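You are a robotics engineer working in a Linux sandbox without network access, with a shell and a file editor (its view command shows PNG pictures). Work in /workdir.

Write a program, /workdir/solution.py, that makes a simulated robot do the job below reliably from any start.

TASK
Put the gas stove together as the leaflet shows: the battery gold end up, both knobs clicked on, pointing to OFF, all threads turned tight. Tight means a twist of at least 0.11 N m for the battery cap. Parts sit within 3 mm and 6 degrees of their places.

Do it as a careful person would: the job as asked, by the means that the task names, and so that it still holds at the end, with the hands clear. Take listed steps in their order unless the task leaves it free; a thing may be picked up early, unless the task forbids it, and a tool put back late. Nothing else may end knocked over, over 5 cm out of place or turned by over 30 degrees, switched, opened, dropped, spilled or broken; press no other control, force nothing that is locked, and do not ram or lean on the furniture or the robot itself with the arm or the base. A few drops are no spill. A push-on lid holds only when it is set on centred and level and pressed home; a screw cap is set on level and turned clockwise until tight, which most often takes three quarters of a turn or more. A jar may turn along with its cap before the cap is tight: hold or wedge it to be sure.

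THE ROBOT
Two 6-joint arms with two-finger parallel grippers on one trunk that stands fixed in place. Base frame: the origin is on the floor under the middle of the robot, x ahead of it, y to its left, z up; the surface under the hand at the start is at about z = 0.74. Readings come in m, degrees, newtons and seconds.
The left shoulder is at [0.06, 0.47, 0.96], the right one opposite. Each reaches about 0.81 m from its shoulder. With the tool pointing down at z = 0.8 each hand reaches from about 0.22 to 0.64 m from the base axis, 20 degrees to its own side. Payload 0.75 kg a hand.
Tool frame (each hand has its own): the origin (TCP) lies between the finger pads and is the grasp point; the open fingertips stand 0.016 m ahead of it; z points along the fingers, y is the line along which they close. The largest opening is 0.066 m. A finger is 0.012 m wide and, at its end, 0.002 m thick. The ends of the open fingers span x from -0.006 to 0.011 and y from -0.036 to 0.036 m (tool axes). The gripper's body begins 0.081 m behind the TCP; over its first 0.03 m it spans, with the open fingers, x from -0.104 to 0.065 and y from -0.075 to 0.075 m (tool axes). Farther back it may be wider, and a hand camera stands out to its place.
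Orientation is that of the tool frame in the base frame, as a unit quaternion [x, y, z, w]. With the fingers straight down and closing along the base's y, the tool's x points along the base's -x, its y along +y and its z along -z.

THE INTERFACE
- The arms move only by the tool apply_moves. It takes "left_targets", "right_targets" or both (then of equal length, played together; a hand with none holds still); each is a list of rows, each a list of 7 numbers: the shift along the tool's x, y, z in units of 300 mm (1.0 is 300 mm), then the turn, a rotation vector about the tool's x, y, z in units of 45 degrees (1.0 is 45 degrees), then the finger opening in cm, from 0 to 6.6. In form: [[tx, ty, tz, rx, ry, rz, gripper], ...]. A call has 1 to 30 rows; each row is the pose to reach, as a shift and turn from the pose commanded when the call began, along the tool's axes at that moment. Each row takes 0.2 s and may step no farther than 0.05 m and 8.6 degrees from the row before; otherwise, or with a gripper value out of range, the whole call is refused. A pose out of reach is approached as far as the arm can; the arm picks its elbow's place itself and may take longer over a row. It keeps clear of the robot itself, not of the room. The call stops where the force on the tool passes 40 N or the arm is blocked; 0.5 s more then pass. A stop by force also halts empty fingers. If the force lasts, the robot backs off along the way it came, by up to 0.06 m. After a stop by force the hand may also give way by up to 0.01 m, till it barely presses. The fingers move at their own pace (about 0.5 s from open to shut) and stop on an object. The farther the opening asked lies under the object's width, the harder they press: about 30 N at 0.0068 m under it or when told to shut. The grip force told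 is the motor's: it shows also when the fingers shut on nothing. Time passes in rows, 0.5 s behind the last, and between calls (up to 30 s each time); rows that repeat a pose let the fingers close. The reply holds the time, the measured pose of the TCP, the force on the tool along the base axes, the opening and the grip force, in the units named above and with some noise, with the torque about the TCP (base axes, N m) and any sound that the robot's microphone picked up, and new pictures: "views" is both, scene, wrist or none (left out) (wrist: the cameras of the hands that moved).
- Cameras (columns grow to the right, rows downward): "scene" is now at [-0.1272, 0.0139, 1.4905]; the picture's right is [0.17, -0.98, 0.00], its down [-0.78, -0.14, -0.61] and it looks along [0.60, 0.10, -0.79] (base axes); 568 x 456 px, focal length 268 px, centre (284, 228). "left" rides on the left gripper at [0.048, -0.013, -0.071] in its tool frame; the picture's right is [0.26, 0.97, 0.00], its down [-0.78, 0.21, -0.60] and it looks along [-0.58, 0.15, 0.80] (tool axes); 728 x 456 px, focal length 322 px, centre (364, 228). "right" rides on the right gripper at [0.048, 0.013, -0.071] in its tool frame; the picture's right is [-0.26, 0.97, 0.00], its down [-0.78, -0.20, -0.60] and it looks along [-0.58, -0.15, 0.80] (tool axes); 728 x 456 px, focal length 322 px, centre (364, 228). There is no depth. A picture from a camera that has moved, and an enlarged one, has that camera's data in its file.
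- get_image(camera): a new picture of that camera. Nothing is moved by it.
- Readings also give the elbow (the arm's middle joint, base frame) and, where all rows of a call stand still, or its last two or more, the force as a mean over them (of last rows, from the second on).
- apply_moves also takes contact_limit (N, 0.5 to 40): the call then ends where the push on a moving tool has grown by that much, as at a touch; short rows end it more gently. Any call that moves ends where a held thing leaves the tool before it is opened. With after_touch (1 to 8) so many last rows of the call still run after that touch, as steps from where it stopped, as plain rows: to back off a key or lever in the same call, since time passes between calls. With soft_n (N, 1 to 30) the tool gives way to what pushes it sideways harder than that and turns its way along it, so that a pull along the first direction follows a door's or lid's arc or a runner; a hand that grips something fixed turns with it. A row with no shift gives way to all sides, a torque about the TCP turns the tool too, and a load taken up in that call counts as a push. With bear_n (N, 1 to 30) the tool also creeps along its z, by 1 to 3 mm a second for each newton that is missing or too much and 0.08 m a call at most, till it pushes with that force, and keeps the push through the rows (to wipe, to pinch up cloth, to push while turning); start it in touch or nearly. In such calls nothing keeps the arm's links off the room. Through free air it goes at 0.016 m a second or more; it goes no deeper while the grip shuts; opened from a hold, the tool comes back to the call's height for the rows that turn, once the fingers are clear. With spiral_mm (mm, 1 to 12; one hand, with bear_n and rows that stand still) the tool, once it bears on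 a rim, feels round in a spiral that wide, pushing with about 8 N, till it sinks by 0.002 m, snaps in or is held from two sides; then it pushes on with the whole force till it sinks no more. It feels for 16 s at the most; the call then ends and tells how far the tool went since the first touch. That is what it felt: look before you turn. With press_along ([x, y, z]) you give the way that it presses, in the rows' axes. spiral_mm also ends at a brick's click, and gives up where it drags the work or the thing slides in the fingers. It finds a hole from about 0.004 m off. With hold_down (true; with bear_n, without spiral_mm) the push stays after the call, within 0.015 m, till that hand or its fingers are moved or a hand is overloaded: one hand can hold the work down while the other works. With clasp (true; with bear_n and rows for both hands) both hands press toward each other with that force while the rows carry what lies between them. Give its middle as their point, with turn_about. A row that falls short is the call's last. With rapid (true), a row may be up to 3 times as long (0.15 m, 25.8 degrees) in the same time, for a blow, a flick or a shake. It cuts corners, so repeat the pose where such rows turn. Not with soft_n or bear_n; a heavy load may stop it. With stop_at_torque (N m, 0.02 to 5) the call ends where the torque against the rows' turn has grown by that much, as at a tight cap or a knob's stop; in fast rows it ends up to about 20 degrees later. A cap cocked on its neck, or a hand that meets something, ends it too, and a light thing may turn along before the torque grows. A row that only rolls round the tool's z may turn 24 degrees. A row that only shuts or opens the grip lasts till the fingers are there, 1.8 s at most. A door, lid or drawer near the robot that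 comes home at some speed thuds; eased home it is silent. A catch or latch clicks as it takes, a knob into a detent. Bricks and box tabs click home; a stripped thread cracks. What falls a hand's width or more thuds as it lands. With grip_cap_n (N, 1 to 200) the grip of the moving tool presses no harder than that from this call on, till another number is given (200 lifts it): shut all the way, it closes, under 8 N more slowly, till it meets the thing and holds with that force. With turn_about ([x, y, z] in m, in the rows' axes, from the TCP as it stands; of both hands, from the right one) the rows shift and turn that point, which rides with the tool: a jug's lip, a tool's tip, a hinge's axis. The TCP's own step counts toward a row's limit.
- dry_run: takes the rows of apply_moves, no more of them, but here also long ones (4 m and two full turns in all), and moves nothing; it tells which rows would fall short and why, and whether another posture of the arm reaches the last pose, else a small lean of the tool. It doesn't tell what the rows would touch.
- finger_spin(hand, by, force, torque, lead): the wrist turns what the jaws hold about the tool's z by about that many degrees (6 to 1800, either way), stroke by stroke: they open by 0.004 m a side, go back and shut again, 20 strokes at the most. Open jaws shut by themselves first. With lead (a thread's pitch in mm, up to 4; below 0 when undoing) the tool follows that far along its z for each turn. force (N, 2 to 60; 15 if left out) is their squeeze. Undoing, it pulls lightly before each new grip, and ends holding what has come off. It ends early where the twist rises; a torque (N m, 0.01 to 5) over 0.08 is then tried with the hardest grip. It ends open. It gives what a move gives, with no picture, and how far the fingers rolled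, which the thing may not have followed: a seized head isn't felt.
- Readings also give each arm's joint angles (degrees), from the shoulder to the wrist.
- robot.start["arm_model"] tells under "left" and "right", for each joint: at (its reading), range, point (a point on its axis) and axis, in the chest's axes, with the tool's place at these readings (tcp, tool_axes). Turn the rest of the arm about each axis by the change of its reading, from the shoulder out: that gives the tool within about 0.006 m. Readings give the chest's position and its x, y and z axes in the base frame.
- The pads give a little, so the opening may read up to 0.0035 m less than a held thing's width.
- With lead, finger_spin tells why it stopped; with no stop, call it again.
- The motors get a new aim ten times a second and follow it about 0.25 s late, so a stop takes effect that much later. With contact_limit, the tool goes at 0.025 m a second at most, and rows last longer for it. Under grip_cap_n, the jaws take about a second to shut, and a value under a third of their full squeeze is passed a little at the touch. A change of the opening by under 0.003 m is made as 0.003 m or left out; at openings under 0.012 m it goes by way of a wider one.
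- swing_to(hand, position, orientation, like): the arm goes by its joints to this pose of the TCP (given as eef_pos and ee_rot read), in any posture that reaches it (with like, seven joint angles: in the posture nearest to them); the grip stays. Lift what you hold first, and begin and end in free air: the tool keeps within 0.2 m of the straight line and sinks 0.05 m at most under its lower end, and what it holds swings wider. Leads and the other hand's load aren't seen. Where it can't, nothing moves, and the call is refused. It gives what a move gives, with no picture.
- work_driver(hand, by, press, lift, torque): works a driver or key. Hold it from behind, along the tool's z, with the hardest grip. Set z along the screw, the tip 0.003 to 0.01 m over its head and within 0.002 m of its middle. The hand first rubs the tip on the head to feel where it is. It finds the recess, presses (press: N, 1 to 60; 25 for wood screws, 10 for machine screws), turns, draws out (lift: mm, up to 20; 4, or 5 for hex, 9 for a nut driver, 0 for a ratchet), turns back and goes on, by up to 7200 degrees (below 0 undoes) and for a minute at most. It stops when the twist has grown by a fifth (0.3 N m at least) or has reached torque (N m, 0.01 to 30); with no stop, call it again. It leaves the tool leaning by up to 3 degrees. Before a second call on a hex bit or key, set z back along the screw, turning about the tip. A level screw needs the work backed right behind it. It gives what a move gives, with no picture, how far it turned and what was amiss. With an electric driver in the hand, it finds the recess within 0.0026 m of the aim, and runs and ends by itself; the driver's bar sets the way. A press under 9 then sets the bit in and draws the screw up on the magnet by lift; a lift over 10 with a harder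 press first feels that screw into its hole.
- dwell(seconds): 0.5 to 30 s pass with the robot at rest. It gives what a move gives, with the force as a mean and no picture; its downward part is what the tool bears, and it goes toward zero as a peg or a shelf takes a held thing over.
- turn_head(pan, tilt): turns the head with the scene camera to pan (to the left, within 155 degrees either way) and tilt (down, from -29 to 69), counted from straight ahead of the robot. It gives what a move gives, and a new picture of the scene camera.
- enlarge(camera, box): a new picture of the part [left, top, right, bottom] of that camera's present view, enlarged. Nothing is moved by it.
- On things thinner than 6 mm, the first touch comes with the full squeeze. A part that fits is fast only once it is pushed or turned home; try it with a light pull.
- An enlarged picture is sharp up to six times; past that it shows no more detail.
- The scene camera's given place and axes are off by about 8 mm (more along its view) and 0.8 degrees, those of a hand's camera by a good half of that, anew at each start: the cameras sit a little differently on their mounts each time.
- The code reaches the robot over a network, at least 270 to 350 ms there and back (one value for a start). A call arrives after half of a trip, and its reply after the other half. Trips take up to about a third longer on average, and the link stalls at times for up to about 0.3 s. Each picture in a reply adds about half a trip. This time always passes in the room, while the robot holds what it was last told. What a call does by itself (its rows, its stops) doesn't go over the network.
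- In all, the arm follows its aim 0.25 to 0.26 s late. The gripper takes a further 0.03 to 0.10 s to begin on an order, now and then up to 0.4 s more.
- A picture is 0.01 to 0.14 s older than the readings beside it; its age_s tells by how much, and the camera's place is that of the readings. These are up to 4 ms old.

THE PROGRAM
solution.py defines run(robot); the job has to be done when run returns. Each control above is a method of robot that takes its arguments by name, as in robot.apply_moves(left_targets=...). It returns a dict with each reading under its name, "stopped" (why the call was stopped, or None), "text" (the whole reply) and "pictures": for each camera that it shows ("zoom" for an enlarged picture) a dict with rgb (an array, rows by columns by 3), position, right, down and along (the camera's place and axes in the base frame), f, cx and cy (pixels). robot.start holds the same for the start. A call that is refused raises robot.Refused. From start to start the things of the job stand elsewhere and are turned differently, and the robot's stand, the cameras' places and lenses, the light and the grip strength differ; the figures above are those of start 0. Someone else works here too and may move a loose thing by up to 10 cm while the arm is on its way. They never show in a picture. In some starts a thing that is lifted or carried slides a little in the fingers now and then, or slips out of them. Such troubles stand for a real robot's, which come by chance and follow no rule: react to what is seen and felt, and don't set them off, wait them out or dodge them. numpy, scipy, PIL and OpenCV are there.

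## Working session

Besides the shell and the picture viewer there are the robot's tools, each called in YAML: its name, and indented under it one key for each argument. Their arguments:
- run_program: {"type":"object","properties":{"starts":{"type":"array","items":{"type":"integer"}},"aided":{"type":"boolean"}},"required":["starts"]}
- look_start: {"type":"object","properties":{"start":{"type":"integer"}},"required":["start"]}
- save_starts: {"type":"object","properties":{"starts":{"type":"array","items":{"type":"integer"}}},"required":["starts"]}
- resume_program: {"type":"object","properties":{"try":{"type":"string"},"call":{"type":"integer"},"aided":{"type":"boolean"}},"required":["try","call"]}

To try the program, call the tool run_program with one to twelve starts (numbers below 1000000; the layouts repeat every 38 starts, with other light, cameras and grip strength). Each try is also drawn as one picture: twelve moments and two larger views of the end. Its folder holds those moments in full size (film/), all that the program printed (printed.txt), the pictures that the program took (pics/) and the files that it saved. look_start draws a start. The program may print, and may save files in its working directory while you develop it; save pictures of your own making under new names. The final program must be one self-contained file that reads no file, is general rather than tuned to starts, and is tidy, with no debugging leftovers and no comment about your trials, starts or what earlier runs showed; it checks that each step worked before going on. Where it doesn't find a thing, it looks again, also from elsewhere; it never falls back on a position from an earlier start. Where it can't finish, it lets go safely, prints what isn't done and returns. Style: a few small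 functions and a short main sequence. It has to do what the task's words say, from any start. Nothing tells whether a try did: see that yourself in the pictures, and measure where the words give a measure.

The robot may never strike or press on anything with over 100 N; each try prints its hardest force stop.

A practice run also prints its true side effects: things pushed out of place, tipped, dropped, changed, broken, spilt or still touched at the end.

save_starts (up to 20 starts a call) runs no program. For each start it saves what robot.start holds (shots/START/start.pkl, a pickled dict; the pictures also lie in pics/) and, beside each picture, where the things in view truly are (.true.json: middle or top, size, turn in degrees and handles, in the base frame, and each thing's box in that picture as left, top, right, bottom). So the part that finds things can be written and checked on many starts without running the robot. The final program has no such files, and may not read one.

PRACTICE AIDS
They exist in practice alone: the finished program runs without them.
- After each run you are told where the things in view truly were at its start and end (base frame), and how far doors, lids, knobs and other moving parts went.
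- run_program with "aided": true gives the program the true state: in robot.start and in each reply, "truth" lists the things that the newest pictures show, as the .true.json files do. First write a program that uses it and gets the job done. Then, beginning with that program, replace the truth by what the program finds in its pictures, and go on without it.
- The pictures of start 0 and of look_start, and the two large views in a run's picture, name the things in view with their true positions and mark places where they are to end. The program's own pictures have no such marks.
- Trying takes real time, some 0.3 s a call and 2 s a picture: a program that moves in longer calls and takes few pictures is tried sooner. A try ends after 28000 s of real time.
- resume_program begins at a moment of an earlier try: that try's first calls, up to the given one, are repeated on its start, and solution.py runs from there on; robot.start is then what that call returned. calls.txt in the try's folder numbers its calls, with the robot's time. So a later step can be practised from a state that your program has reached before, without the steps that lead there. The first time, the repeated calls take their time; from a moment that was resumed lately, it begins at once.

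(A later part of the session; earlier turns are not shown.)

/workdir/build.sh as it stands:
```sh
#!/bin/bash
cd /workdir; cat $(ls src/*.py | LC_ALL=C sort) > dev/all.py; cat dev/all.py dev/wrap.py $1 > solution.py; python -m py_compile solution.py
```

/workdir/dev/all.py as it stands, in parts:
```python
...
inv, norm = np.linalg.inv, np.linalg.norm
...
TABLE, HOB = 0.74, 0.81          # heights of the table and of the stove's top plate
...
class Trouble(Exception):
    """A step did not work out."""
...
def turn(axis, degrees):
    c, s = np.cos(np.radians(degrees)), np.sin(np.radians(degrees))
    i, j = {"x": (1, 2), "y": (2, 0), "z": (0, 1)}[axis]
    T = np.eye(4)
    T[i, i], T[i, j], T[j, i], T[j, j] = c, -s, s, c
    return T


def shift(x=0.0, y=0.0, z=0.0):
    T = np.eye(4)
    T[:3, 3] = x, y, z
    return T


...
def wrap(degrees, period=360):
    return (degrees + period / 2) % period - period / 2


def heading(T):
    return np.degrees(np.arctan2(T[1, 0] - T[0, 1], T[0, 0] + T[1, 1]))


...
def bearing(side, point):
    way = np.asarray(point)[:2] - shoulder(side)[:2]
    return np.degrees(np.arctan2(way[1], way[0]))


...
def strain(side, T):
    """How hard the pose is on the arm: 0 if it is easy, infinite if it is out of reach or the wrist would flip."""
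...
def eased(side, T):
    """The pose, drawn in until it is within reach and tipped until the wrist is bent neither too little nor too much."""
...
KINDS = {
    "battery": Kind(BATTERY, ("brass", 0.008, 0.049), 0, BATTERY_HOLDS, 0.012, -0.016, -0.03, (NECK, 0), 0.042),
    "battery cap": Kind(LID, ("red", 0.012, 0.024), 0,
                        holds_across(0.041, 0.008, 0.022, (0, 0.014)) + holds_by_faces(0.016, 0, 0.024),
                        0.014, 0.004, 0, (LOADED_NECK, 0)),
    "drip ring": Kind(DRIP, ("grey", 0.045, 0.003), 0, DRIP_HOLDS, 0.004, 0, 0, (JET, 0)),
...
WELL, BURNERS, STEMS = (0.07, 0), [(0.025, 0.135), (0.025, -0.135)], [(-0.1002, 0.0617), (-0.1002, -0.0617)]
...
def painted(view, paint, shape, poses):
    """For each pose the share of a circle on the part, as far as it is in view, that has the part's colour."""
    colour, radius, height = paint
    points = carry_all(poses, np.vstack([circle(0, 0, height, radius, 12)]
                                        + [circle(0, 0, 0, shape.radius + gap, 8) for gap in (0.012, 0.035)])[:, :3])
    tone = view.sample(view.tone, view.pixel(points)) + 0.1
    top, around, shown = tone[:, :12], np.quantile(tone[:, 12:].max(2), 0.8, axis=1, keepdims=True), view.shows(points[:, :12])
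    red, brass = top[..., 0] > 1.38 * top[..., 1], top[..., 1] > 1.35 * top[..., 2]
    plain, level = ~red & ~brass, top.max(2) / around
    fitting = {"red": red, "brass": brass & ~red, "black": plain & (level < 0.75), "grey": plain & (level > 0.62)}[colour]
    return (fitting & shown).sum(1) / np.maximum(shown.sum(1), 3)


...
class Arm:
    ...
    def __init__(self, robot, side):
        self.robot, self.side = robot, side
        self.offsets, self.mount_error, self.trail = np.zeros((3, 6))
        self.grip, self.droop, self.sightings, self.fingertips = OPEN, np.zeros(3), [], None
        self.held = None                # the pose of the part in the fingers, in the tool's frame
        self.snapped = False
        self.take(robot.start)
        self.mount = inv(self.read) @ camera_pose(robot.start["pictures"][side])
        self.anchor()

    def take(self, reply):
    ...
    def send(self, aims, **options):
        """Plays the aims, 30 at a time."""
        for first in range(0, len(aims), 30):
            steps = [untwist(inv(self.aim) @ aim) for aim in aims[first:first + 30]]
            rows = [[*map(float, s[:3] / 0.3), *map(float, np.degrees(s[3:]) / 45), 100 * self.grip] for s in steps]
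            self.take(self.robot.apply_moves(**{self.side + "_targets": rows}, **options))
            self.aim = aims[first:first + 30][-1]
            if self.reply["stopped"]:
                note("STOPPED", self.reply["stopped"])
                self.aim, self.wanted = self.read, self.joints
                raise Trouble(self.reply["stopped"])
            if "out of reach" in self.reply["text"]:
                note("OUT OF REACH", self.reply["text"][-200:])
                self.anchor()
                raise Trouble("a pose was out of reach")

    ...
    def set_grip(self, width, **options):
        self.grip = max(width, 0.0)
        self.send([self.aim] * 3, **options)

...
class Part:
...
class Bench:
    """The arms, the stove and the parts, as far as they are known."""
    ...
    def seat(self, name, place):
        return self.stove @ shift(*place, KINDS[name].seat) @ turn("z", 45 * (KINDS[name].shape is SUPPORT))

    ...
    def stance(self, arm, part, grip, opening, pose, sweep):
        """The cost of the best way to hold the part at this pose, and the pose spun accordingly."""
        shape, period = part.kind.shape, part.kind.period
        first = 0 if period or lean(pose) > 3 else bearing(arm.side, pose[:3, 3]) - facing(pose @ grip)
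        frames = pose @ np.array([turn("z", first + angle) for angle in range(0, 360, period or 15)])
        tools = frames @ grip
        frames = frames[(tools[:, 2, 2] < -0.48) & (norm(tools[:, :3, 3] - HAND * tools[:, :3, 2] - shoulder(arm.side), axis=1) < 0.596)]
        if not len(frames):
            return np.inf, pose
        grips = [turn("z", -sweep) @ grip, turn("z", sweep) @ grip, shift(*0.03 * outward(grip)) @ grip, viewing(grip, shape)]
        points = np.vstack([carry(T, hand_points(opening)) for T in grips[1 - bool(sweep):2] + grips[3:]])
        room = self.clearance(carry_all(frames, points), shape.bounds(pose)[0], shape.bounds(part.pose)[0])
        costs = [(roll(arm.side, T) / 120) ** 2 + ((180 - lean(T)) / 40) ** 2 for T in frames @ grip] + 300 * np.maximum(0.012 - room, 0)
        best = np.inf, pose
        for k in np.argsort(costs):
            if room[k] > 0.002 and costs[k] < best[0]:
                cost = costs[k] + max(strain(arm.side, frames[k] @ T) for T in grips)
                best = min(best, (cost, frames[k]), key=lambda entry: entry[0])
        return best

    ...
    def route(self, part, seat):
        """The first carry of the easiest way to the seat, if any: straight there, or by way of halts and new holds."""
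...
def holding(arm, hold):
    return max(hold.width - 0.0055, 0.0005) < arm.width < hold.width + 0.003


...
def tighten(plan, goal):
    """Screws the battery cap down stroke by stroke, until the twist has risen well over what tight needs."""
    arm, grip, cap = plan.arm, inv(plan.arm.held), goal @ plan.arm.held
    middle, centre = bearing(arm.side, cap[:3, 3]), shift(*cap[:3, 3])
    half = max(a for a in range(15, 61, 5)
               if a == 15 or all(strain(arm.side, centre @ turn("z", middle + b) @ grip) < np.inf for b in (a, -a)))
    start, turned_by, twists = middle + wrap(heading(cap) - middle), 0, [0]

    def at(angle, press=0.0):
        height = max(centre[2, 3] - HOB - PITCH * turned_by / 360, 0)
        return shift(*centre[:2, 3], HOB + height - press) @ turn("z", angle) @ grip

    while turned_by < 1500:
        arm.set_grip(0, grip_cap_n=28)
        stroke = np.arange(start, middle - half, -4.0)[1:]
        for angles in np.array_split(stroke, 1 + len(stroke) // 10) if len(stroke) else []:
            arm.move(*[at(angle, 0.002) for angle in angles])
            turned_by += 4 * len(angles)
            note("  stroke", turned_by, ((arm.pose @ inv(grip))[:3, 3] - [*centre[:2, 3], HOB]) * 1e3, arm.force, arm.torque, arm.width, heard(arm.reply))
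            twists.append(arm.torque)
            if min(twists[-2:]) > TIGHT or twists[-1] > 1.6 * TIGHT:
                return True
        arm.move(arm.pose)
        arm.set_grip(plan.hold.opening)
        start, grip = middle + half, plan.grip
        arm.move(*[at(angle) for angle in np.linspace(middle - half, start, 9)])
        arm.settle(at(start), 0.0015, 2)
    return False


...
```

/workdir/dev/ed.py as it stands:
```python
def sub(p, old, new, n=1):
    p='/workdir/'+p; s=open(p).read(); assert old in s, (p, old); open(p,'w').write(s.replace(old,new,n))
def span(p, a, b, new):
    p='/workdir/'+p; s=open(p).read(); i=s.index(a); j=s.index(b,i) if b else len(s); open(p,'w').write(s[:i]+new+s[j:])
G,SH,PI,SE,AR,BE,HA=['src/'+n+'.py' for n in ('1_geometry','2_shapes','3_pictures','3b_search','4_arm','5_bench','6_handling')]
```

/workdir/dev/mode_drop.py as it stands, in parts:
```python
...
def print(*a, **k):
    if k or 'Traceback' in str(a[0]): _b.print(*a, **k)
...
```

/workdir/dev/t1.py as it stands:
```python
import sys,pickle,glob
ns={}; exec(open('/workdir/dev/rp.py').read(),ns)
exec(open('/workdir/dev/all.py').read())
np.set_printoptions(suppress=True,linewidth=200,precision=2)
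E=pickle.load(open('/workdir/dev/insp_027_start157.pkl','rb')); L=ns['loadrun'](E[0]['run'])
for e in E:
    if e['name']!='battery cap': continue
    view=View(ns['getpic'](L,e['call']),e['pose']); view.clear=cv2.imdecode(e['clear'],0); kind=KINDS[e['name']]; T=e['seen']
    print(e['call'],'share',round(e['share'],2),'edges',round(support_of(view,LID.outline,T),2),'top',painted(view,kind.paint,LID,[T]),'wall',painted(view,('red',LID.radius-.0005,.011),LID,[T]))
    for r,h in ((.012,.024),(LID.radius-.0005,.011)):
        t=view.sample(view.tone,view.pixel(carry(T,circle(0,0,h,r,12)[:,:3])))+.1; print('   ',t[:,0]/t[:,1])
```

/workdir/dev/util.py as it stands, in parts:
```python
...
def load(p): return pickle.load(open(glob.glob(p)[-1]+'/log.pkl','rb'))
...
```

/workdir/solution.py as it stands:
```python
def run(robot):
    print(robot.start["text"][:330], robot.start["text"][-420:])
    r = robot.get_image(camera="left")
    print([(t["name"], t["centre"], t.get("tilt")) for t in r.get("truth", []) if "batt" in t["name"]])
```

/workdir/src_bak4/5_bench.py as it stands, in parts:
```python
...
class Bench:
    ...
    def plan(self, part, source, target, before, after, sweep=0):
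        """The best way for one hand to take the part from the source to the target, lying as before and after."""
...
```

```bash
cd /workdir && export OMP_NUM_THREADS=1 && python - <<'E'
exec(open('/workdir/dev/ed.py').read())
sub(AR,'self.aim, self.wanted = self.read, self.joints\n','self.aim, self.wanted, self.adrift = self.read, self.joints, True\n')
sub(AR,'''        self.snapped = False
        self.take(robot.start)''','''        self.snapped = False
        self.adrift = True              # whether the pose last commanded is known only roughly
        self.take(robot.start)''')
sub(BE,'''        """The cost of the best way to hold the part at this pose, and the pose spun accordingly."""''',
'''        """The cost of the best way to hold the part at this pose, and the pose spun accordingly.

        With a sweep, the hand is in line with the arm and has room to turn that far to both sides.
        """''')
sub(BE,'for angle in range(0, 360, period or 15)])','for angle in range(0, 1 if sweep else 360, period or 15)])')
sub(HA,'''        arm.set_grip(0, grip_cap_n=28)
''','''        arm.set_grip(0, grip_cap_n=28)
        if not holding(arm, plan.hold):
            raise Trouble("it is no longer between the fingers")
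''')
sub(SE,'red, brass = top[..., 0] > 1.38 * top[..., 1], top','red, brass = top[..., 0] * top[..., 2] > 1.15 * top[..., 1] ** 2, top')
E
./build.sh; python dev/t1.py | grep share; sed -n 1,40p dev/plantest.py; sed -n 1,30p dev/stocktest.py
```

```text
99 share 0.34 edges 0.81 top [1.] wall [0.67]
115 share 0.4 edges 0.79 top [1.] wall [0.92]
131 share 0.44 edges 0.79 top [1.] wall [0.67]
147 share 0.54 edges 0.81 top [1.] wall [0.83]
import sys,time,json,pickle
exec(open('/workdir/dev/all.py').read())
NAMES = {"igniter battery": "battery", "stove knob": "knob", "large burner base": "large base", "small burner base": "small base"}
np.set_printoptions(suppress=True,linewidth=200,precision=0)
def note(*a): global cost; cost=a[4]
import os; TIP=int(os.environ.get('TIP',0)); np.random.seed(0)
class A:
    def __init__(s,side): s.side=side; s.pose=parked(side); s.adrift=False; s.bad=[]; s.width=.03
    def move(s,*goals):
        for g in goals:
            for T in between(s.pose,g,.035,7):
                T=eased(s.side,T)
                q=inverse(s.side,T); r=norm(T[:3,3]-HAND*T[:3,2]-shoulder(s.side))
                if r>.6 or abs(q[3])>90 or q[4]<8 or q[4]>124 or q[1]>69 or q[1]<-103 or q[2]>177 or abs(q[5])>172: s.bad.append((round(r,3),q))
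            s.pose=g
for s in map(int,sys.argv[1:]):
    th=json.load(open(f'/workdir/shots/{s}/pics/000_scene.true.json'))['things']
    b=Bench.__new__(Bench); b.arms=[A('left'),A('right')]; b.parts=[]; b.failures=[]
    c=[t for t in th if t['name']=='gas stove'][0]['centre']; b.stove=shift(c[0],c[1]+.011,HOB); b.leaflet=pickle.load(open('/workdir/dev/leaflets.pkl','rb'))[s]
    for t in th:
        name=NAMES.get(t['name'],t['name'])
        if name in KINDS: b.parts.append(Part(name,shift(*t['centre'][:2],TABLE)@turn('z',t['yaw']+(45 if name=='pan support' else 90))))
    out=[]; t0=time.time()
    for name,place in STEPS:
        c=[p for p in b.parts if p.name==name and not p.fitted]
        if not c: out.append('?'); continue
        part=max(c,key=lambda p:p.pose[1,3]*np.sign(place[1])); kind=part.kind
        seat=b.stove@shift(*place,kind.seat)@turn('z',45*(kind.shape is SUPPORT)); o=''
        if TIP and kind.shape.radius<.05 and not (name=='battery' and TIP>100): part.pose=shift(*part.pose[:3,3])@kind.shape.resting(np.random.rand()*360,TIP,np.random.rand()*kind.period)
        for k in range(5):
            plan=b.route(part,seat)
            if not plan: o+='XXXX '+name; break
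            direct=plan.direct
            o+='%s%d(%.0f)'%(plan.arm.side[0],plan.tilt,cost)+('R' if plan.hold.angle==45 else '')
            g=gripping(plan.hold,plan.tilt); a=plan.arm
            b.travel(a,plan.source@viewing(g,kind.shape)); a.move(plan.source@g); a.held=inv(g)
            b.travel(a,shift(z=(kind.entry-kind.seat if direct else .004)+.012)@plan.target@g,part); a.move(plan.target@g,plan.target@viewing(g,kind.shape))
            part.pose=plan.target
            for a in b.arms:
                if a.bad: o+='!!%s%d%s'%(a.side[0],len(a.bad),a.bad[len(a.bad)//2]); a.bad=[]
import sys,json,pickle,time,glob,re
ns={}; exec(open('/workdir/dev/rp.py').read(),ns); getpic=ns['getpic']
exec(open('/workdir/dev/all.py').read())
N=[]
def note(*a): N.append(a)
for d in sorted(sum((glob.glob('/workdir/runs/'+a) for a in sys.argv[1:]),[])):
    s=int(d.split('start')[1]); L=ns['loadrun'](d)
    class R:
        i=2
        def enlarge(s,**k):
            while L[s.i][0]!='enlarge': s.i+=1
            s.i+=1; return {'pictures':{'zoom':getpic(L,s.i-1,'zoom')}}
    ov=getpic(L,0,'scene'); v=table_view(R(),ov,camera_pose(ov)); seen=locate_stove(v,shift(.5,0,HOB),.4)[0]
    b=Bench.__new__(Bench); b.parts=[]; b.stove=on_hob(seen); v.pose=b.stove@inv(seen)@v.pose
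    ov=dict(ov); ov['rgb']=cv2.resize(np.ascontiguousarray(cv2.imread(sorted(glob.glob(d+'/film/*.png'))[-1])[...,::-1]),(730,456),interpolation=cv2.INTER_CUBIC)[:,81:649].copy()
    b.leaflet,share=locate_leaflet(View(ov,v.pose),b.stove); N.clear(); t0=time.time(); b.take_stock(v,2.0)
    th=json.load(open(f'/workdir/shots/{s%38}/pics/000_scene.true.json'))['things']; c=[t for t in th if t['name']=='gas stove'][0]['centre']
    off=b.stove[:2,3]-[c[0],c[1]+.011]
    err=[min(norm((inv(b.stove)@p.pose)[:2,3]+[c[0],c[1]+.011]-t["centre"][:2]) for t in th) for p in b.parts]
    print(s,round(share,2),len(b.parts),b.missing(),'supports',[round(n[2],2) for n in N if n[1]=='pan support'],'unmatched',[p.name for p,e in zip(b.parts,err) if e>.006],round(time.time()-t0),flush=True)
```

```bash
cd /workdir && export OMP_NUM_THREADS=1 && cat > dev/lidtest.py <<'E'
import sys,json,pickle
exec(open('/workdir/dev/all.py').read())
NAMES = {"igniter battery": "battery", "stove knob": "knob", "large burner base": "large base", "small burner base": "small base"}
def note(*a): global cost; cost=a[4]
class A:
    def __init__(s,side): s.side=side
for s in range(38):
    th=json.load(open(f'/workdir/shots/{s}/pics/000_scene.true.json'))['things']
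    b=Bench.__new__(Bench); b.arms=[A('left'),A('right')]; b.parts=[]; b.failures=[]
    c=[t for t in th if t['name']=='gas stove'][0]['centre']; b.stove=shift(c[0],c[1]+.011,HOB); b.leaflet=pickle.load(open('/workdir/dev/leaflets.pkl','rb'))[s]
    for t in th:
        name=NAMES.get(t['name'],t['name'])
        if name in KINDS and name!='battery': b.parts.append(Part(name,shift(*t['centre'][:2],TABLE)@turn('z',t['yaw'])))
    part=[p for p in b.parts if p.name=='battery cap']
    if not part: continue
    part=part[0]; seat=b.seat('battery cap',WELL); o=[]
    for where in (part.pose,seat):
      part.pose=where; b.failures=[]
      for k in range(6):
        plan=b.route(part,seat)
        if not plan: o.append('X'); break
        b.failures.append((part.name,plan.arm,plan.hold,plan.tilt)); side=plan.arm.side
        t='%s%d'%(side[0],plan.tilt)
        if plan.direct:
            cap=plan.source if where is seat else plan.target; middle=bearing(side,cap[:3,3]); centre=shift(*cap[:3,3])
            half = max(a for a in range(15, 61, 5) if a == 15 or all(strain(side, centre @ turn("z", middle + q) @ plan.grip) < np.inf for q in (a, -a)))
            start=middle+wrap(heading(cap)-middle)
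            bad=max(norm((eased(side,T)-T)[:3,3]) for T in [centre@turn('z',a)@plan.grip for a in np.arange(middle-half,max(start,middle+half),4)])
            t+='/%d'%half+('s%d'%(start-middle) if abs(start-middle)>1 else '')+(' BAD%d'%(bad*1e3) if bad>1e-4 else '')
        o.append(t)
      o.append('|')
    print(s,' '.join(o),flush=True)
E
(timeout 570 python dev/lidtest.py > dev/t0.txt 2>&1 & timeout 570 python dev/stocktest.py '024*' '027*' '023_start11[1-4]' > dev/t1.txt 2>&1; wait); cat dev/t0.txt; cut -c1-120 dev/t1.txt
```

```text
0 l10/60 l20/60 l10/60 l30/60 l20/60 l10/60 | l20/60 l30/60 l10/60 l20/60 l38/60s30 l30/60 |
1 l30/35 l38/45 l30/35 l38/45 l30/35 l38/45 | l38/45 l30/35 l38/45 l45/50s30 l30/35 l38/45 |
2 r30/35 r38/45 r30/35 r38/45 r45/50 r30/35 | r38/45 r30/35 r38/45 r45/50s30 r30/35 r38/45 |
3 l10/60 l20/60 l10/60 l20/60 l10/60 l20/60 | l20/60 l30/60 l10/60 l20/60 l38/60s30 l30/60 |
4 l38/45 l38/45 l45/50 r0 r10 l38/45 | l38/45 l30/35 l38/45 l45/50s30 l30/35 l38/45 |
5 l10/60 l20/60 l10/60 l30/60 l20/60 l10/60 | l20/60 l30/60 l10/60 l20/60 l38/60s30 l30/60 |
6 r52/20 r52/20 r52/20 r0 r10 r20 | l52/20s15 r52/20s15 l52/20s15 r52/20s15 l52/20s15 r52/20s15 |
7 l20/50 l20/50 r10 l10 r0 l20/50 | l30/60 l20/50 l38/60s15 l30/60 l20/50 r45/35 |
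8 r38/25 r45/35 r38/25 r45/35 r0 r10 | l30/60 l20/50 l38/60s15 l30/60 l20/50 r45/35 |
9 l52/20 r52/20 l52/20 r52/20 l52/20 r52/20 | l52/20s15 r52/20s15 l52/20s15 r52/20s15 l52/20s15 r52/20s15 |
10 r30/40 l30/40 r30/40 l30/40 r10 r30/40 | l38/50 r38/50 l30/40 r30/40 l38/50 r38/50 |
11 l20/50 l20/50 r0 r10 l10 r0 | l30/60 l20/50 l38/60s15 l30/60 l20/50 r45/35 |
12 l38/25 r38/25 r45/35 l38/25 l45/35 r38/25 | l45/35 r45/35 l38/25 r38/25 l45/35 r45/35 |
13 l38/25 r38/25 l38/25 r45/35 r0 r38/25 | l45/35 r45/35 l38/25 r38/25 l45/35 r45/35 |
14 r30/35 r38/45 r30/35 r38/45 r30/35 r45/50 | r38/45 r30/35 r38/45 r45/50s30 r30/35 r38/45 |
15 l38/20 l45/30 l38/20 l45/30 l38/20 l45/30 | l45/30 l38/20 l45/30 l38/20 l45/30 l38/20 |
16 r38/25 l38/25 l45/35 r38/25 r45/35 l38/25 | l45/35 r45/35 l38/25 r38/25 l45/35 r45/35 |
17 l52/20 r52/20 l52/20 r52/20 l52/20 r52/20 | l52/20s15 r52/20s15 l52/20s15 r52/20s15 l52/20s15 r52/20s15 |
18 l30/40 r0 r10 l30/40 r0 r-15 | l38/50 r38/50 l30/40 r30/40 l38/50 r38/50 |
19 l20/50 l20/50 l0 l10 r0 r10 | l30/60 l20/50 l38/60s15 l30/60 l20/50 r45/35 |
20 l10/60 l0/60 l20/60 l10/60 l0/60 l30/60 | l10/60 l20/60 l30/60 l10/60 l20/60 l0/60 |
21 l10/60 l20/60 l10/60 l20/60 l10/60 r0 | l20/60 l30/60 l10/60 l20/60 l38/60s30 l30/60 |
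22 l30/35 l30/35 l38/45 l30/35 l38/45 r0 | l38/45 l30/35 l38/45 l45/50s30 l30/35 l38/45 |
23 r30/35 r38/45 r30/35 r38/45 r30/35 r38/45 | r38/45 r30/35 r38/45 r45/50s30 r30/35 r38/45 |
24 l20/50 l20/50 r0 l0 r10 l10 | l30/60 l20/50 l38/60s15 l30/60 l20/50 r45/35 |
25 r30/35 r38/45 r30/35 r38/45 r30/35 r38/45 | r38/45 r30/35 r38/45 r45/50s30 r30/35 r38/45 |
26 l10/60 l10/60 l20/60 l10/60 l20/60 r0 | l20/60 l30/60 l10/60 l20/60 l38/60s30 l30/60 |
27 r38/25 l38/25 r45/35 l45/35 r38/25 l38/25 | l45/35 r45/35 l38/25 r38/25 l45/35 r45/35 |
28 l38/25 r38/25 r45/35 l45/35 l38/25 r38/25 | l45/35 r45/35 l38/25 r38/25 l45/35 r45/35 |
29 l30/55 l20/40 l30/55 l20/40 l30/55 l20/40 | l30/55 l38/60s15 l20/40 l30/55 l38/60s15 l20/40 |
30 r30/35 r38/45 r30/35 r38/45 r45/50 r30/35 | r38/45 r30/35 r38/45 r45/50s30 r30/35 r38/45 |
31 l10/60 l20/60 l10/60 l20/60 r0 l0 | l20/60 l30/60 l10/60 l20/60 l38/60s30 l30/60 |
32 r30/35 r38/45 r30/35 r38/45 r45/50 r30/35 | r38/45 r30/35 r38/45 r45/50s30 r30/35 r38/45 |
33 l10/60 l20/60 l10/60 l20/60 l30/60 l10/60 | l20/60 l30/60 l10/60 l20/60 l38/60s30 l30/60 |
34 r30/40 l0 r0 l10 r10 r30/40 | l38/50 r38/50 l30/40 r30/40 l38/50 r38/50 |
35 r30/35 r38/45 r30/35 r38/45 r30/35 r45/50 | r38/45 r30/35 r38/45 r45/50s30 r30/35 r38/45 |
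36 r30/35 r38/45 r30/35 r45/50 r38/45 r30/35 | r38/45 r30/35 r38/45 r45/50s30 r30/35 r38/45 |
37 l30/55 l20/40 l38/60 l30/55 l20/40 l38/60 | l30/55 l38/60s15 l20/40 l30/55 l38/60s15 l20/40 |
111 0.99 14 [] supports [np.float64(0.84), np.float64(0.85)] unmatched [] 15
112 0.99 14 [] supports [np.float64(0.83), np.float64(0.87)] unmatched [] 17
113 1.0 14 [] supports [np.float64(0.83), np.float64(0.83)] unmatched [] 14
114 0.99 14 [] supports [np.float64(0.84), np.float64(0.83)] unmatched [] 16
120 0.98 14 [] supports [np.float64(0.81), np.float64(0.82)] unmatched [] 16
130 0.98 14 [] supports [np.float64(0.82), np.float64(0.84)] unmatched [] 15
132 0.99 14 [] supports [np.float64(0.83), np.float64(0.85)] unmatched [] 15
139 0.98 14 [] supports [np.float64(0.83), np.float64(0.84)] unmatched [] 15
145 0.98 13 ['small burner cap'] supports [np.float64(0.85), np.float64(0.88)] unmatched [] 14
146 0.99 14 [] supports [np.float64(0.83), np.float64(0.82)] unmatched [] 14
148 0.98 14 [] supports [np.float64(0.83), np.float64(0.82)] unmatched [] 14
152 0.99 14 [] supports [np.float64(0.85), np.float64(0.84)] unmatched [] 14
157 0.99 14 [] supports [np.float64(0.83), np.float64(0.82)] unmatched [] 15
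161 0.98 14 [] supports [np.float64(0.82), np.float64(0.82)] unmatched [] 16
```

```bash
cd /workdir && grep "found small burner" runs/024_start145/notes.txt | cut -c1-120; ./build.sh && cp -r src src_bak9
```

```text
[67] found small burner cap 1.0 14.06 [228.85 350.07 740.  ]
```

run_program:
  starts: [172,175,176,178,180,181,182,185,187,195,196,199]

```text
start 172: the program ran to its end; ended at 968 s after 563 calls; force stops 0; side effects: none; picture: runs/031_start172/film.png
truly, at the start (base frame, m): drip ring middle [0.471, -0.344, 0.748], turned 26.0 degrees; large burner base middle [0.26, -0.178, 0.752], turned -4.0 degrees; large flame ring middle [0.483, -0.187, 0.749], turned 133.0 degrees; large burner cap middle [0.287, -0.058, 0.748], turned -101.0 degrees; pan support middle [0.693, -0.237, 0.772], turned 95.0 degrees; drip ring middle [0.425, 0.551, 0.748], turned -116.0 degrees; small burner base middle [0.261, 0.409, 0.752], turned -85.0 degrees; small flame ring middle [0.266, 0.588, 0.749], turned -26.0 degrees; small burner cap middle [0.276, 0.313, 0.748], turned -61.0 degrees; pan support middle [0.782, 0.49, 0.772], turned -52.0 degrees; igniter battery middle [0.262, 0.239, 0.765], turned 57.0 degrees; stove knob middle [0.26, 0.086, 0.754], turned -25.0 degrees; stove knob middle [0.282, 0.169, 0.754], turned -116.0 degrees; battery cap middle [0.253, 0.016, 0.752], turned -97.0 degrees; gas stove middle [0.465, 0.139, 0.785], turned -90.0 degrees
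truly, at the end (base frame, m): drip ring middle [0.49, 0.016, 0.818], turned 131.0 degrees; large burner base middle [0.49, 0.285, 0.826], turned 22.0 degrees; large flame ring middle [0.489, 0.285, 0.84], turned -123.0 degrees; large burner cap middle [0.49, 0.285, 0.85], turned -118.0 degrees; pan support middle [0.491, 0.016, 0.835], turned 90.0 degrees; drip ring middle [0.489, 0.286, 0.818], turned -154.0 degrees; small burner base middle [0.491, 0.015, 0.826], turned -40.0 degrees; small flame ring middle [0.491, 0.016, 0.84], turned 180.0 degrees; small burner cap middle [0.491, 0.015, 0.85], turned -132.0 degrees; pan support middle [0.491, 0.283, 0.835], turned -90.0 degrees; stove knob middle [0.365, 0.089, 0.824], turned -89.0 degrees; stove knob middle [0.365, 0.211, 0.824], turned -91.0 degrees; battery cap middle [0.535, 0.15, 0.822], turned 160.0 degrees
The stove is put together.

start 175: the program ran to its end; ended at 1378 s after 752 calls; force stops 0; side effects: none; picture: runs/031_start175/film.png
truly, at the start (base frame, m): drip ring middle [0.467, -0.405, 0.748], turned -179.0 degrees; large burner base middle [0.308, -0.367, 0.752], turned -91.0 degrees; large flame ring middle [0.515, -0.556, 0.749], turned -95.0 degrees; large burner cap middle [0.31, -0.266, 0.748], turned 118.0 degrees; pan support middle [0.759, -0.453, 0.772], turned 62.0 degrees; drip ring middle [0.468, 0.481, 0.748], turned 115.0 degrees; small burner base middle [0.356, 0.26, 0.752], turned -28.0 degrees; small flame ring middle [0.292, 0.355, 0.749], turned 136.0 degrees; small burner cap middle [0.345, -0.181, 0.748], turned -7.0 degrees; pan support middle [0.683, 0.394, 0.772], turned -169.0 degrees; igniter battery middle [0.548, 0.358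, 0.765], turned 3.0 degrees; stove knob middle [0.295, -0.109, 0.754], turned -144.0 degrees; stove knob middle [0.427, 0.295, 0.754], turned -47.0 degrees; battery cap middle [0.322, -0.023, 0.752], turned 68.0 degrees; gas stove middle [0.515, -0.061, 0.785], turned -90.0 degrees
truly, at the end (base frame, m): drip ring middle [0.541, -0.185, 0.818], turned -169.0 degrees; large burner base middle [0.539, 0.085, 0.826], turned -139.0 degrees; large flame ring middle [0.539, 0.084, 0.84], turned -12.0 degrees; large burner cap middle [0.539, 0.085, 0.85], turned -127.0 degrees; pan support middle [0.539, -0.183, 0.835], turned 90.0 degrees; drip ring middle [0.54, 0.084, 0.818], turned 44.0 degrees; small burner base middle [0.541, -0.185, 0.826], turned -41.0 degrees; small flame ring middle [0.542, -0.185, 0.84], turned 118.0 degrees; small burner cap middle [0.542, -0.185, 0.85], turned 22.0 degrees; pan support middle [0.541, 0.084, 0.835], turned -180.0 degrees; stove knob middle [0.415, -0.111, 0.824], turned -91.0 degrees; stove knob middle [0.415, 0.011, 0.824], turned -90.0 degrees; battery cap middle [0.585, -0.05, 0.822], turned 91.0 degrees
battery cap: it is no longer as it was seen
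drip ring: it does not sit right
drip ring: it does not sit right
The stove is put together.

start 176: the program ran to its end; ended at 1338 s after 715 calls; force stops 0; side effects: none; picture: runs/031_start176/film.png
truly, at the start (base frame, m): drip ring middle [0.437, -0.353, 0.748], turned -99.0 degrees; large burner base middle [0.264, -0.25, 0.752], turned 121.0 degrees; large flame ring middle [0.232, -0.367, 0.749], turned 135.0 degrees; large burner cap middle [0.255, -0.145, 0.748], turned -95.0 degrees; pan support middle [0.688, -0.379, 0.772], turned 143.0 degrees; drip ring middle [0.445, 0.48, 0.748], turned 101.0 degrees; small burner base middle [0.299, 0.367, 0.752], turned -40.0 degrees; small flame ring middle [0.256, 0.541, 0.749], turned -157.0 degrees; small burner cap middle [0.512, 0.356, 0.748], turned 152.0 degrees; pan support middle [0.666, 0.519, 0.772], turned -159.0 degrees; igniter battery middle [0.296, 0.243, 0.765], turned -178.0 degrees; stove knob middle [0.261, 0.013, 0.754], turned 20.0 degrees; stove knob middle [0.262, 0.103, 0.754], turned 77.0 degrees; battery cap middle [0.261, -0.059, 0.752], turned -104.0 degrees; gas stove middle [0.465, 0.039, 0.785], turned -90.0 degrees
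truly, at the end (base frame, m): drip ring middle [0.491, -0.084, 0.818], turned -60.0 degrees; large burner base middle [0.49, 0.185, 0.826], turned 125.0 degrees; large flame ring middle [0.49, 0.185, 0.84], turned -61.0 degrees; large burner cap middle [0.49, 0.185, 0.85], turned -23.0 degrees; pan support middle [0.491, -0.084, 0.835], turned -180.0 degrees; drip ring middle [0.49, 0.186, 0.818], turned 82.0 degrees; small burner base middle [0.49, -0.085, 0.826], turned -17.0 degrees; small flame ring middle [0.49, -0.085, 0.84], turned 45.0 degrees; small burner cap middle [0.49, -0.086, 0.85], turned 176.0 degrees; pan support middle [0.489, 0.183, 0.835], turned 180.0 degrees; stove knob middle [0.365, -0.011, 0.824], turned -91.0 degrees; stove knob middle [0.365, 0.111, 0.824], turned -89.0 degrees; battery cap middle [0.535, 0.05, 0.822], turned -55.0 degrees
drip ring: it does not sit right
large base: something is in the fingers' way
small base: it is no longer as it was seen
small burner cap: it does not sit right
The stove is put together.

start 178: the program ran to its end; ended at 1286 s after 706 calls; force stops 0; side effects: none; picture: runs/031_start178/film.png
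truly, at the start (base frame, m): drip ring middle [0.426, -0.301, 0.748], turned -92.0 degrees; large burner base middle [0.262, -0.212, 0.752], turned 50.0 degrees; large flame ring middle [0.277, -0.322, 0.749], turned -24.0 degrees; large burner cap middle [0.282, -0.1, 0.748], turned -95.0 degrees; pan support middle [0.703, -0.329, 0.772], turned 24.0 degrees; drip ring middle [0.418, 0.509, 0.748], turned -166.0 degrees; small burner base middle [0.295, 0.394, 0.752], turned -81.0 degrees; small flame ring middle [0.259, 0.587, 0.749], turned -133.0 degrees; small burner cap middle [0.29, 0.118, 0.748], turned -1.0 degrees; pan support middle [0.647, 0.507, 0.772], turned -60.0 degrees; igniter battery middle [0.294, 0.234, 0.765], turned 71.0 degrees; stove knob middle [0.256, 0.044, 0.754], turned 48.0 degrees; stove knob middle [0.269, 0.296, 0.754], turned -124.0 degrees; battery cap middle [0.276, -0.031, 0.752], turned -24.0 degrees; gas stove middle [0.465, 0.089, 0.785], turned -90.0 degrees
truly, at the end (base frame, m): drip ring middle [0.491, -0.034, 0.818], turned -38.0 degrees; large burner base middle [0.491, 0.234, 0.826], turned 78.0 degrees; large flame ring middle [0.491, 0.233, 0.84], turned 43.0 degrees; large burner cap middle [0.491, 0.233, 0.85], turned -101.0 degrees; pan support middle [0.49, -0.035, 0.835], turned 90.0 degrees; drip ring middle [0.491, 0.234, 0.818], turned 175.0 degrees; small burner base middle [0.49, -0.035, 0.826], turned -49.0 degrees; small flame ring middle [0.489, -0.034, 0.84], turned 89.0 degrees; small burner cap middle [0.489, -0.034, 0.85], turned 20.0 degrees; pan support middle [0.49, 0.233, 0.835], turned -90.0 degrees; stove knob middle [0.365, 0.039, 0.824], turned -91.0 degrees; stove knob middle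 [0.365, 0.161, 0.824], turned -91.0 degrees; battery cap middle [0.535, 0.1, 0.822], turned -102.0 degrees
large base: it is no longer as it was seen
The stove is put together.

start 180: the program did not end by itself; ended at 101 s after 67 calls; force stops 0; side effects: none; picture: runs/031_start180/film.png
truly, at the start (base frame, m): drip ring middle [0.502, -0.383, 0.748], turned -74.0 degrees; large burner base middle [0.322, -0.469, 0.752], turned 13.0 degrees; large flame ring middle [0.308, -0.347, 0.749], turned 40.0 degrees; large burner cap middle [0.301, -0.245, 0.748], turned -95.0 degrees; pan support middle [0.715, -0.463, 0.772], turned -120.0 degrees; drip ring middle [0.421, 0.48, 0.748], turned 1.0 degrees; small burner base middle [0.323, 0.355, 0.752], turned -58.0 degrees; small flame ring middle [0.408, 0.34, 0.749], turned 30.0 degrees; small burner cap middle [0.336, 0.231, 0.748], turned 81.0 degrees; pan support middle [0.687, 0.387, 0.772], turned 70.0 degrees; igniter battery middle [0.322, 0.082, 0.765], turned 15.0 degrees; stove knob middle [0.34, -0.053, 0.754], turned 26.0 degrees; stove knob middle [0.317, 0.02, 0.754], turned -50.0 degrees; battery cap middle [0.3, -0.171, 0.752], turned -113.0 degrees; gas stove middle [0.515, -0.011, 0.785], turned -90.0 degrees
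truly, at the end (base frame, m): drip ring middle [0.502, -0.383, 0.748], turned -74.0 degrees; large burner base middle [0.322, -0.469, 0.752], turned 13.0 degrees; large flame ring middle [0.308, -0.347, 0.749], turned 40.0 degrees; large burner cap middle [0.301, -0.245, 0.748], turned -95.0 degrees; pan support middle [0.715, -0.463, 0.772], turned -120.0 degrees; drip ring middle [0.421, 0.48, 0.748], turned 1.0 degrees; small burner base middle [0.323, 0.355, 0.752], turned -58.0 degrees; small flame ring middle [0.408, 0.34, 0.749], turned 30.0 degrees; small burner cap middle [0.336, 0.231, 0.748], turned 81.0 degrees; pan support middle [0.687, 0.387, 0.772], turned 70.0 degrees; igniter battery middle [0.322, 0.082, 0.765], turned 15.0 degrees; stove knob middle [0.34, -0.053, 0.754], turned 26.0 degrees; stove knob middle [0.317, 0.02, 0.754], turned -50.0 degrees; battery cap middle [0.3, -0.171, 0.752], turned -113.0 degrees

start 181: the program ran to its end; ended at 1021 s after 584 calls; force stops 0; side effects: none; picture: runs/031_start181/film.png
truly, at the start (base frame, m): drip ring middle [0.55, -0.264, 0.748], turned 84.0 degrees; large burner base middle [0.301, -0.204, 0.752], turned -91.0 degrees; large flame ring middle [0.333, -0.325, 0.749], turned 31.0 degrees; large burner cap middle [0.329, -0.097, 0.748], turned 48.0 degrees; pan support middle [0.753, -0.344, 0.772], turned 109.0 degrees; drip ring middle [0.445, 0.481, 0.748], turned 88.0 degrees; small burner base middle [0.303, 0.492, 0.752], turned -143.0 degrees; small flame ring middle [0.371, 0.635, 0.749], turned 24.0 degrees; small burner cap middle [0.279, 0.192, 0.748], turned 82.0 degrees; pan support middle [0.665, 0.475, 0.772], turned 98.0 degrees;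 igniter battery middle [0.313, 0.262, 0.765], turned 175.0 degrees; stove knob middle [0.342, 0.051, 0.754], turned 3.0 degrees; stove knob middle [0.331, 0.131, 0.754], turned -145.0 degrees; battery cap middle [0.308, -0.025, 0.752], turned 74.0 degrees; gas stove middle [0.515, 0.089, 0.785], turned -90.0 degrees
truly, at the end (base frame, m): drip ring middle [0.54, -0.035, 0.818], turned 152.0 degrees; large burner base middle [0.54, 0.235, 0.826], turned -18.0 degrees; large flame ring middle [0.539, 0.235, 0.84], turned 86.0 degrees; large burner cap middle [0.538, 0.235, 0.85], turned 57.0 degrees; pan support middle [0.541, -0.036, 0.835], turned 180.0 degrees; drip ring middle [0.54, 0.235, 0.818], turned 62.0 degrees; small burner base middle [0.54, -0.034, 0.826], turned 105.0 degrees; small flame ring middle [0.54, -0.034, 0.84], turned -111.0 degrees; small burner cap middle [0.54, -0.035, 0.85], turned 37.0 degrees; pan support middle [0.541, 0.236, 0.835], turned 90.0 degrees; stove knob middle [0.415, 0.039, 0.824], turned -91.0 degrees; stove knob middle [0.415, 0.161, 0.824], turned -89.0 degrees; battery cap middle [0.585, 0.1, 0.822], turned 74.0 degrees
The stove is put together.

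start 182: the program ran to its end; ended at 1148 s after 597 calls; force stops 0; side effects: none; picture: runs/031_start182/film.png
truly, at the start (base frame, m): drip ring middle [0.461, -0.422, 0.748], turned 161.0 degrees; large burner base middle [0.32, -0.339, 0.752], turned -89.0 degrees; large flame ring middle [0.326, -0.468, 0.749], turned -91.0 degrees; large burner cap middle [0.301, -0.245, 0.748], turned -83.0 degrees; pan support middle [0.675, -0.555, 0.772], turned -79.0 degrees; drip ring middle [0.515, 0.304, 0.748], turned -73.0 degrees; small burner base middle [0.342, 0.257, 0.752], turned 5.0 degrees; small flame ring middle [0.506, 0.469, 0.749], turned -172.0 degrees; small burner cap middle [0.286, 0.168, 0.748], turned -18.0 degrees; pan support middle [0.707, 0.383, 0.772], turned 84.0 degrees; igniter battery middle [0.346, 0.128, 0.765], turned 148.0 degrees; stove knob middle [0.325, -0.121, 0.754], turned 174.0 degrees; stove knob middle [0.339, 0.052, 0.754], turned 164.0 degrees; battery cap middle [0.331, -0.014, 0.752], turned 149.0 degrees; gas stove middle [0.515, -0.061, 0.785], turned -90.0 degrees; stove leaflet middle [0.804, -0.151, 0.873], turned -86.0 degrees
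truly, at the end (base frame, m): drip ring middle [0.541, -0.186, 0.818], turned -162.0 degrees; large burner base middle [0.54, 0.086, 0.826], turned 9.0 degrees; large flame ring middle [0.541, 0.085, 0.84], turned -5.0 degrees; large burner cap middle [0.541, 0.086, 0.85], turned -86.0 degrees; pan support middle [0.542, -0.186, 0.835], turned 0.0 degrees; drip ring middle [0.54, 0.084, 0.818], turned -107.0 degrees; small burner base middle [0.541, -0.185, 0.826], turned 11.0 degrees; small flame ring middle [0.541, -0.185, 0.84], turned 125.0 degrees; small burner cap middle [0.542, -0.185, 0.85], turned -41.0 degrees; pan support middle [0.541, 0.084, 0.835], turned 90.0 degrees; stove knob middle [0.415, -0.111, 0.824], turned -90.0 degrees; stove knob middle [0.415, 0.011, 0.824], turned -91.0 degrees; battery cap middle [0.585, -0.05, 0.822], turned 173.0 degrees
The stove is put together.

start 185: the program did not end by itself; ended at 96 s after 67 calls; force stops 0; side effects: none; picture: runs/031_start185/film.png
truly, at the start (base frame, m): drip ring middle [0.475, -0.315, 0.748], turned -106.0 degrees; large burner base middle [0.276, -0.198, 0.752], turned 155.0 degrees; large flame ring middle [0.251, -0.386, 0.749], turned -11.0 degrees; large burner cap middle [0.26, -0.095, 0.748], turned -176.0 degrees; pan support middle [0.714, -0.312, 0.772], turned 110.0 degrees; drip ring middle [0.443, 0.474, 0.748], turned -104.0 degrees; small burner base middle [0.262, 0.386, 0.752], turned -133.0 degrees; small flame ring middle [0.341, 0.638, 0.749], turned 44.0 degrees; small burner cap middle [0.26, 0.265, 0.748], turned 26.0 degrees; pan support middle [0.691, 0.485, 0.772], turned 162.0 degrees; igniter battery middle [0.248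, 0.501, 0.765], turned 156.0 degrees; stove knob middle [0.265, 0.075, 0.754], turned 139.0 degrees; stove knob middle [0.276, 0.195, 0.754], turned 145.0 degrees; battery cap middle [0.23, 0.004, 0.752], turned -107.0 degrees; gas stove middle [0.465, 0.089, 0.785], turned -90.0 degrees
truly, at the end (base frame, m): drip ring middle [0.475, -0.315, 0.748], turned -106.0 degrees; large burner base middle [0.276, -0.198, 0.752], turned 155.0 degrees; large flame ring middle [0.251, -0.386, 0.749], turned -11.0 degrees; large burner cap middle [0.26, -0.095, 0.748], turned -176.0 degrees; pan support middle [0.714, -0.312, 0.772], turned 110.0 degrees; drip ring middle [0.443, 0.474, 0.748], turned -104.0 degrees; small burner base middle [0.262, 0.386, 0.752], turned -133.0 degrees; small flame ring middle [0.341, 0.638, 0.749], turned 44.0 degrees; small burner cap middle [0.26, 0.265, 0.748], turned 26.0 degrees; pan support middle [0.691, 0.485, 0.772], turned 162.0 degrees; igniter battery middle [0.248, 0.501, 0.765], turned 156.0 degrees; stove knob middle [0.265, 0.075, 0.754], turned 139.0 degrees; stove knob middle [0.276, 0.195, 0.754], turned 145.0 degrees; battery cap middle [0.23, 0.004, 0.752], turned -107.0 degrees

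start 187: the program ran to its end; ended at 1255 s after 708 calls; force stops 0; side effects: none; picture: runs/031_start187/film.png
truly, at the start (base frame, m): drip ring middle [0.473, -0.457, 0.748], turned -97.0 degrees; large burner base middle [0.327, -0.587, 0.752], turned -65.0 degrees; large flame ring middle [0.325, -0.458, 0.749], turned -99.0 degrees; large burner cap middle [0.311, -0.305, 0.748], turned -138.0 degrees; pan support middle [0.732, -0.53, 0.772], turned 131.0 degrees; drip ring middle [0.497, 0.289, 0.748], turned -6.0 degrees; small burner base middle [0.485, 0.405, 0.752], turned -81.0 degrees; small flame ring middle [0.385, 0.431, 0.749], turned 146.0 degrees; small burner cap middle [0.367, 0.249, 0.748], turned 26.0 degrees; pan support middle [0.76, 0.381, 0.772], turned 78.0 degrees; igniter battery middle [0.312, 0.356, 0.765], turned -47.0 degrees; stove knob middle [0.319, -0.113, 0.754], turned -59.0 degrees; stove knob middle [0.329, 0.179, 0.754], turned -153.0 degrees; battery cap middle [0.306, -0.2, 0.752], turned 17.0 degrees; gas stove middle [0.515, -0.061, 0.785], turned -90.0 degrees
truly, at the end (base frame, m): drip ring middle [0.54, -0.186, 0.818], turned -50.0 degrees; large burner base middle [0.54, 0.084, 0.826], turned -59.0 degrees; large flame ring middle [0.54, 0.084, 0.84], turned 22.0 degrees; large burner cap middle [0.54, 0.083, 0.85], turned 178.0 degrees; pan support middle [0.54, -0.187, 0.835], turned -180.0 degrees; drip ring middle [0.541, 0.084, 0.818], turned -37.0 degrees; small burner base middle [0.54, -0.185, 0.826], turned -114.0 degrees; small flame ring middle [0.541, -0.186, 0.84], turned 97.0 degrees; small burner cap middle [0.542, -0.186, 0.85], turned 14.0 degrees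; pan support middle [0.54, 0.084, 0.835], turned -1.0 degrees; stove knob middle [0.415, -0.111, 0.824], turned -91.0 degrees; stove knob middle [0.415, 0.011, 0.824], turned -89.0 degrees; battery cap middle [0.585, -0.05, 0.822], turned 24.0 degrees
large flame ring: stopped in row 7 (right hand): the held thing left the tool; the commanded pose is now the measured one
pan support: stopped in row 7 (right hand): the held thing left the tool; the commanded pose is now the measured one
The stove is put together.

start 195: the program ran to its end; ended at 1144 s after 642 calls; force stops 0; side effects: none; picture: runs/031_start195/film.png
truly, at the start (base frame, m): drip ring middle [0.414, -0.3, 0.748], turned -80.0 degrees; large burner base middle [0.262, -0.206, 0.752], turned 126.0 degrees; large flame ring middle [0.38, -0.461, 0.749], turned 47.0 degrees; large burner cap middle [0.283, -0.119, 0.748], turned -176.0 degrees; pan support middle [0.63, -0.363, 0.772], turned -159.0 degrees; drip ring middle [0.562, 0.563, 0.748], turned -119.0 degrees; small burner base middle [0.306, 0.399, 0.752], turned -152.0 degrees; small flame ring middle [0.607, 0.428, 0.749], turned 177.0 degrees; small burner cap middle [0.241, 0.224, 0.748], turned -78.0 degrees; pan support middle [0.755, 0.437, 0.772], turned -179.0 degrees; igniter battery middle [0.262, 0.482, 0.765], turned -161.0 degrees; stove knob middle [0.262, 0.073, 0.754], turned -61.0 degrees; stove knob middle [0.286, 0.136, 0.754], turned -119.0 degrees; battery cap middle [0.245, -0.054, 0.752], turned -94.0 degrees; gas stove middle [0.465, 0.089, 0.785], turned -90.0 degrees
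truly, at the end (base frame, m): drip ring middle [0.489, -0.036, 0.818], turned -32.0 degrees; large burner base middle [0.491, 0.235, 0.826], turned 152.0 degrees; large flame ring middle [0.492, 0.235, 0.84], turned 33.0 degrees; large burner cap middle [0.492, 0.234, 0.85], turned -180.0 degrees; pan support middle [0.491, -0.035, 0.835], turned -90.0 degrees; drip ring middle [0.491, 0.235, 0.818], turned -177.0 degrees; small burner base middle [0.49, -0.034, 0.826], turned -120.0 degrees; small flame ring middle [0.49, -0.036, 0.84], turned 168.0 degrees; small burner cap middle [0.489, -0.036, 0.85], turned -13.0 degrees; pan support middle [0.491, 0.233, 0.835], turned -90.0 degrees; stove knob middle [0.365, 0.039, 0.824], turned -90.0 degrees; stove knob middle [0.365, 0.161, 0.824], turned -90.0 degrees; battery cap middle [0.535, 0.1, 0.822], turned 29.0 degrees
small burner cap: it does not sit right
small burner cap: it does not sit right
The stove is put together.

start 196: the program ran to its end; ended at 1502 s after 782 calls; force stops 0; side effects: none; picture: runs/031_start196/film.png
truly, at the start (base frame, m): drip ring middle [0.485, -0.479, 0.748], turned -79.0 degrees; large burner base middle [0.375, -0.332, 0.752], turned 83.0 degrees; large flame ring middle [0.341, -0.51, 0.749], turned 176.0 degrees; large burner cap middle [0.468, -0.314, 0.748], turned 96.0 degrees; pan support middle [0.723, -0.428, 0.772], turned 4.0 degrees; drip ring middle [0.46, 0.479, 0.748], turned 1.0 degrees; small burner base middle [0.593, 0.31, 0.752], turned -10.0 degrees; small flame ring middle [0.602, 0.502, 0.749], turned 160.0 degrees; small burner cap middle [0.396, 0.344, 0.748], turned 179.0 degrees; pan support middle [0.771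, 0.444, 0.772], turned -81.0 degrees; igniter battery middle [0.389, 0.154, 0.765], turned -57.0 degrees; stove knob middle [0.371, 0.01, 0.754], turned 176.0 degrees; stove knob middle [0.325, -0.083, 0.754], turned 159.0 degrees; battery cap middle [0.378, -0.217, 0.752], turned 94.0 degrees; gas stove middle [0.565, -0.011, 0.785], turned -90.0 degrees
truly, at the end (base frame, m): drip ring middle [0.59, -0.136, 0.818], turned -13.0 degrees; large burner base middle [0.59, 0.136, 0.826], turned 70.0 degrees; large flame ring middle [0.589, 0.135, 0.84], turned -29.0 degrees; large burner cap middle [0.588, 0.135, 0.85], turned 94.0 degrees; pan support middle [0.59, -0.134, 0.835], turned 90.0 degrees; drip ring middle [0.589, 0.135, 0.818], turned -77.0 degrees; small burner base middle [0.591, -0.135, 0.826], turned -28.0 degrees; small flame ring middle [0.59, -0.135, 0.84], turned 93.0 degrees; small burner cap middle [0.59, -0.135, 0.85], turned 134.0 degrees; pan support middle [0.59, 0.134, 0.835], turned -91.0 degrees; stove knob middle [0.465, 0.061, 0.824], turned -90.0 degrees; stove knob middle [0.465, -0.061, 0.824], turned -90.0 degrees; battery cap middle [0.635, 0.0, 0.822], turned 128.0 degrees
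battery: it is no longer as it was seen
pan support: stopped in row 6 (right hand): the held thing left the tool; the commanded pose is now the measured one
The stove is put together.

start 199: the program ran to its end; ended at 1263 s after 731 calls; force stops 0; side effects: none; picture: runs/031_start199/film.png
truly, at the start (base frame, m): drip ring middle [0.522, -0.378, 0.748], turned -90.0 degrees; large burner base middle [0.542, -0.52, 0.752], turned 96.0 degrees; large flame ring middle [0.369, -0.298, 0.749], turned -144.0 degrees; large burner cap middle [0.38, -0.205, 0.748], turned -85.0 degrees; pan support middle [0.725, -0.444, 0.772], turned 29.0 degrees; drip ring middle [0.526, 0.481, 0.748], turned -112.0 degrees; small burner base middle [0.452, 0.323, 0.752], turned 39.0 degrees; small flame ring middle [0.378, 0.434, 0.749], turned -90.0 degrees; small burner cap middle [0.368, 0.278, 0.748], turned 44.0 degrees; pan support middle [0.731, 0.39, 0.772], turned 167.0 degrees; igniter battery middle [0.389, 0.094, 0.765], turned -40.0 degrees; stove knob middle [0.369, -0.038, 0.754], turned 12.0 degrees; stove knob middle [0.376, 0.029, 0.754], turned 118.0 degrees; battery cap middle [0.364, -0.142, 0.752], turned 83.0 degrees; gas stove middle [0.565, -0.011, 0.785], turned -90.0 degrees
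truly, at the end (base frame, m): drip ring middle [0.589, -0.135, 0.818], turned -40.0 degrees; large burner base middle [0.59, 0.134, 0.826], turned 172.0 degrees; large flame ring middle [0.589, 0.134, 0.84], turned -92.0 degrees; large burner cap middle [0.589, 0.135, 0.85], turned -30.0 degrees; pan support middle [0.589, -0.134, 0.835], turned 90.0 degrees; drip ring middle [0.591, 0.135, 0.818], turned -176.0 degrees; small burner base middle [0.589, -0.135, 0.826], turned 31.0 degrees; small flame ring middle [0.59, -0.135, 0.84], turned -149.0 degrees; small burner cap middle [0.591, -0.135, 0.85], turned 11.0 degrees; pan support middle [0.591, 0.135, 0.835], turned 90.0 degrees; stove knob middle [0.465, -0.061, 0.824], turned -91.0 degrees; stove knob middle [0.465, 0.061, 0.824], turned -91.0 degrees; battery cap middle [0.635, 0.0, 0.822], turned 74.0 degrees
battery: it is no longer as it was seen
The stove is put together.
```

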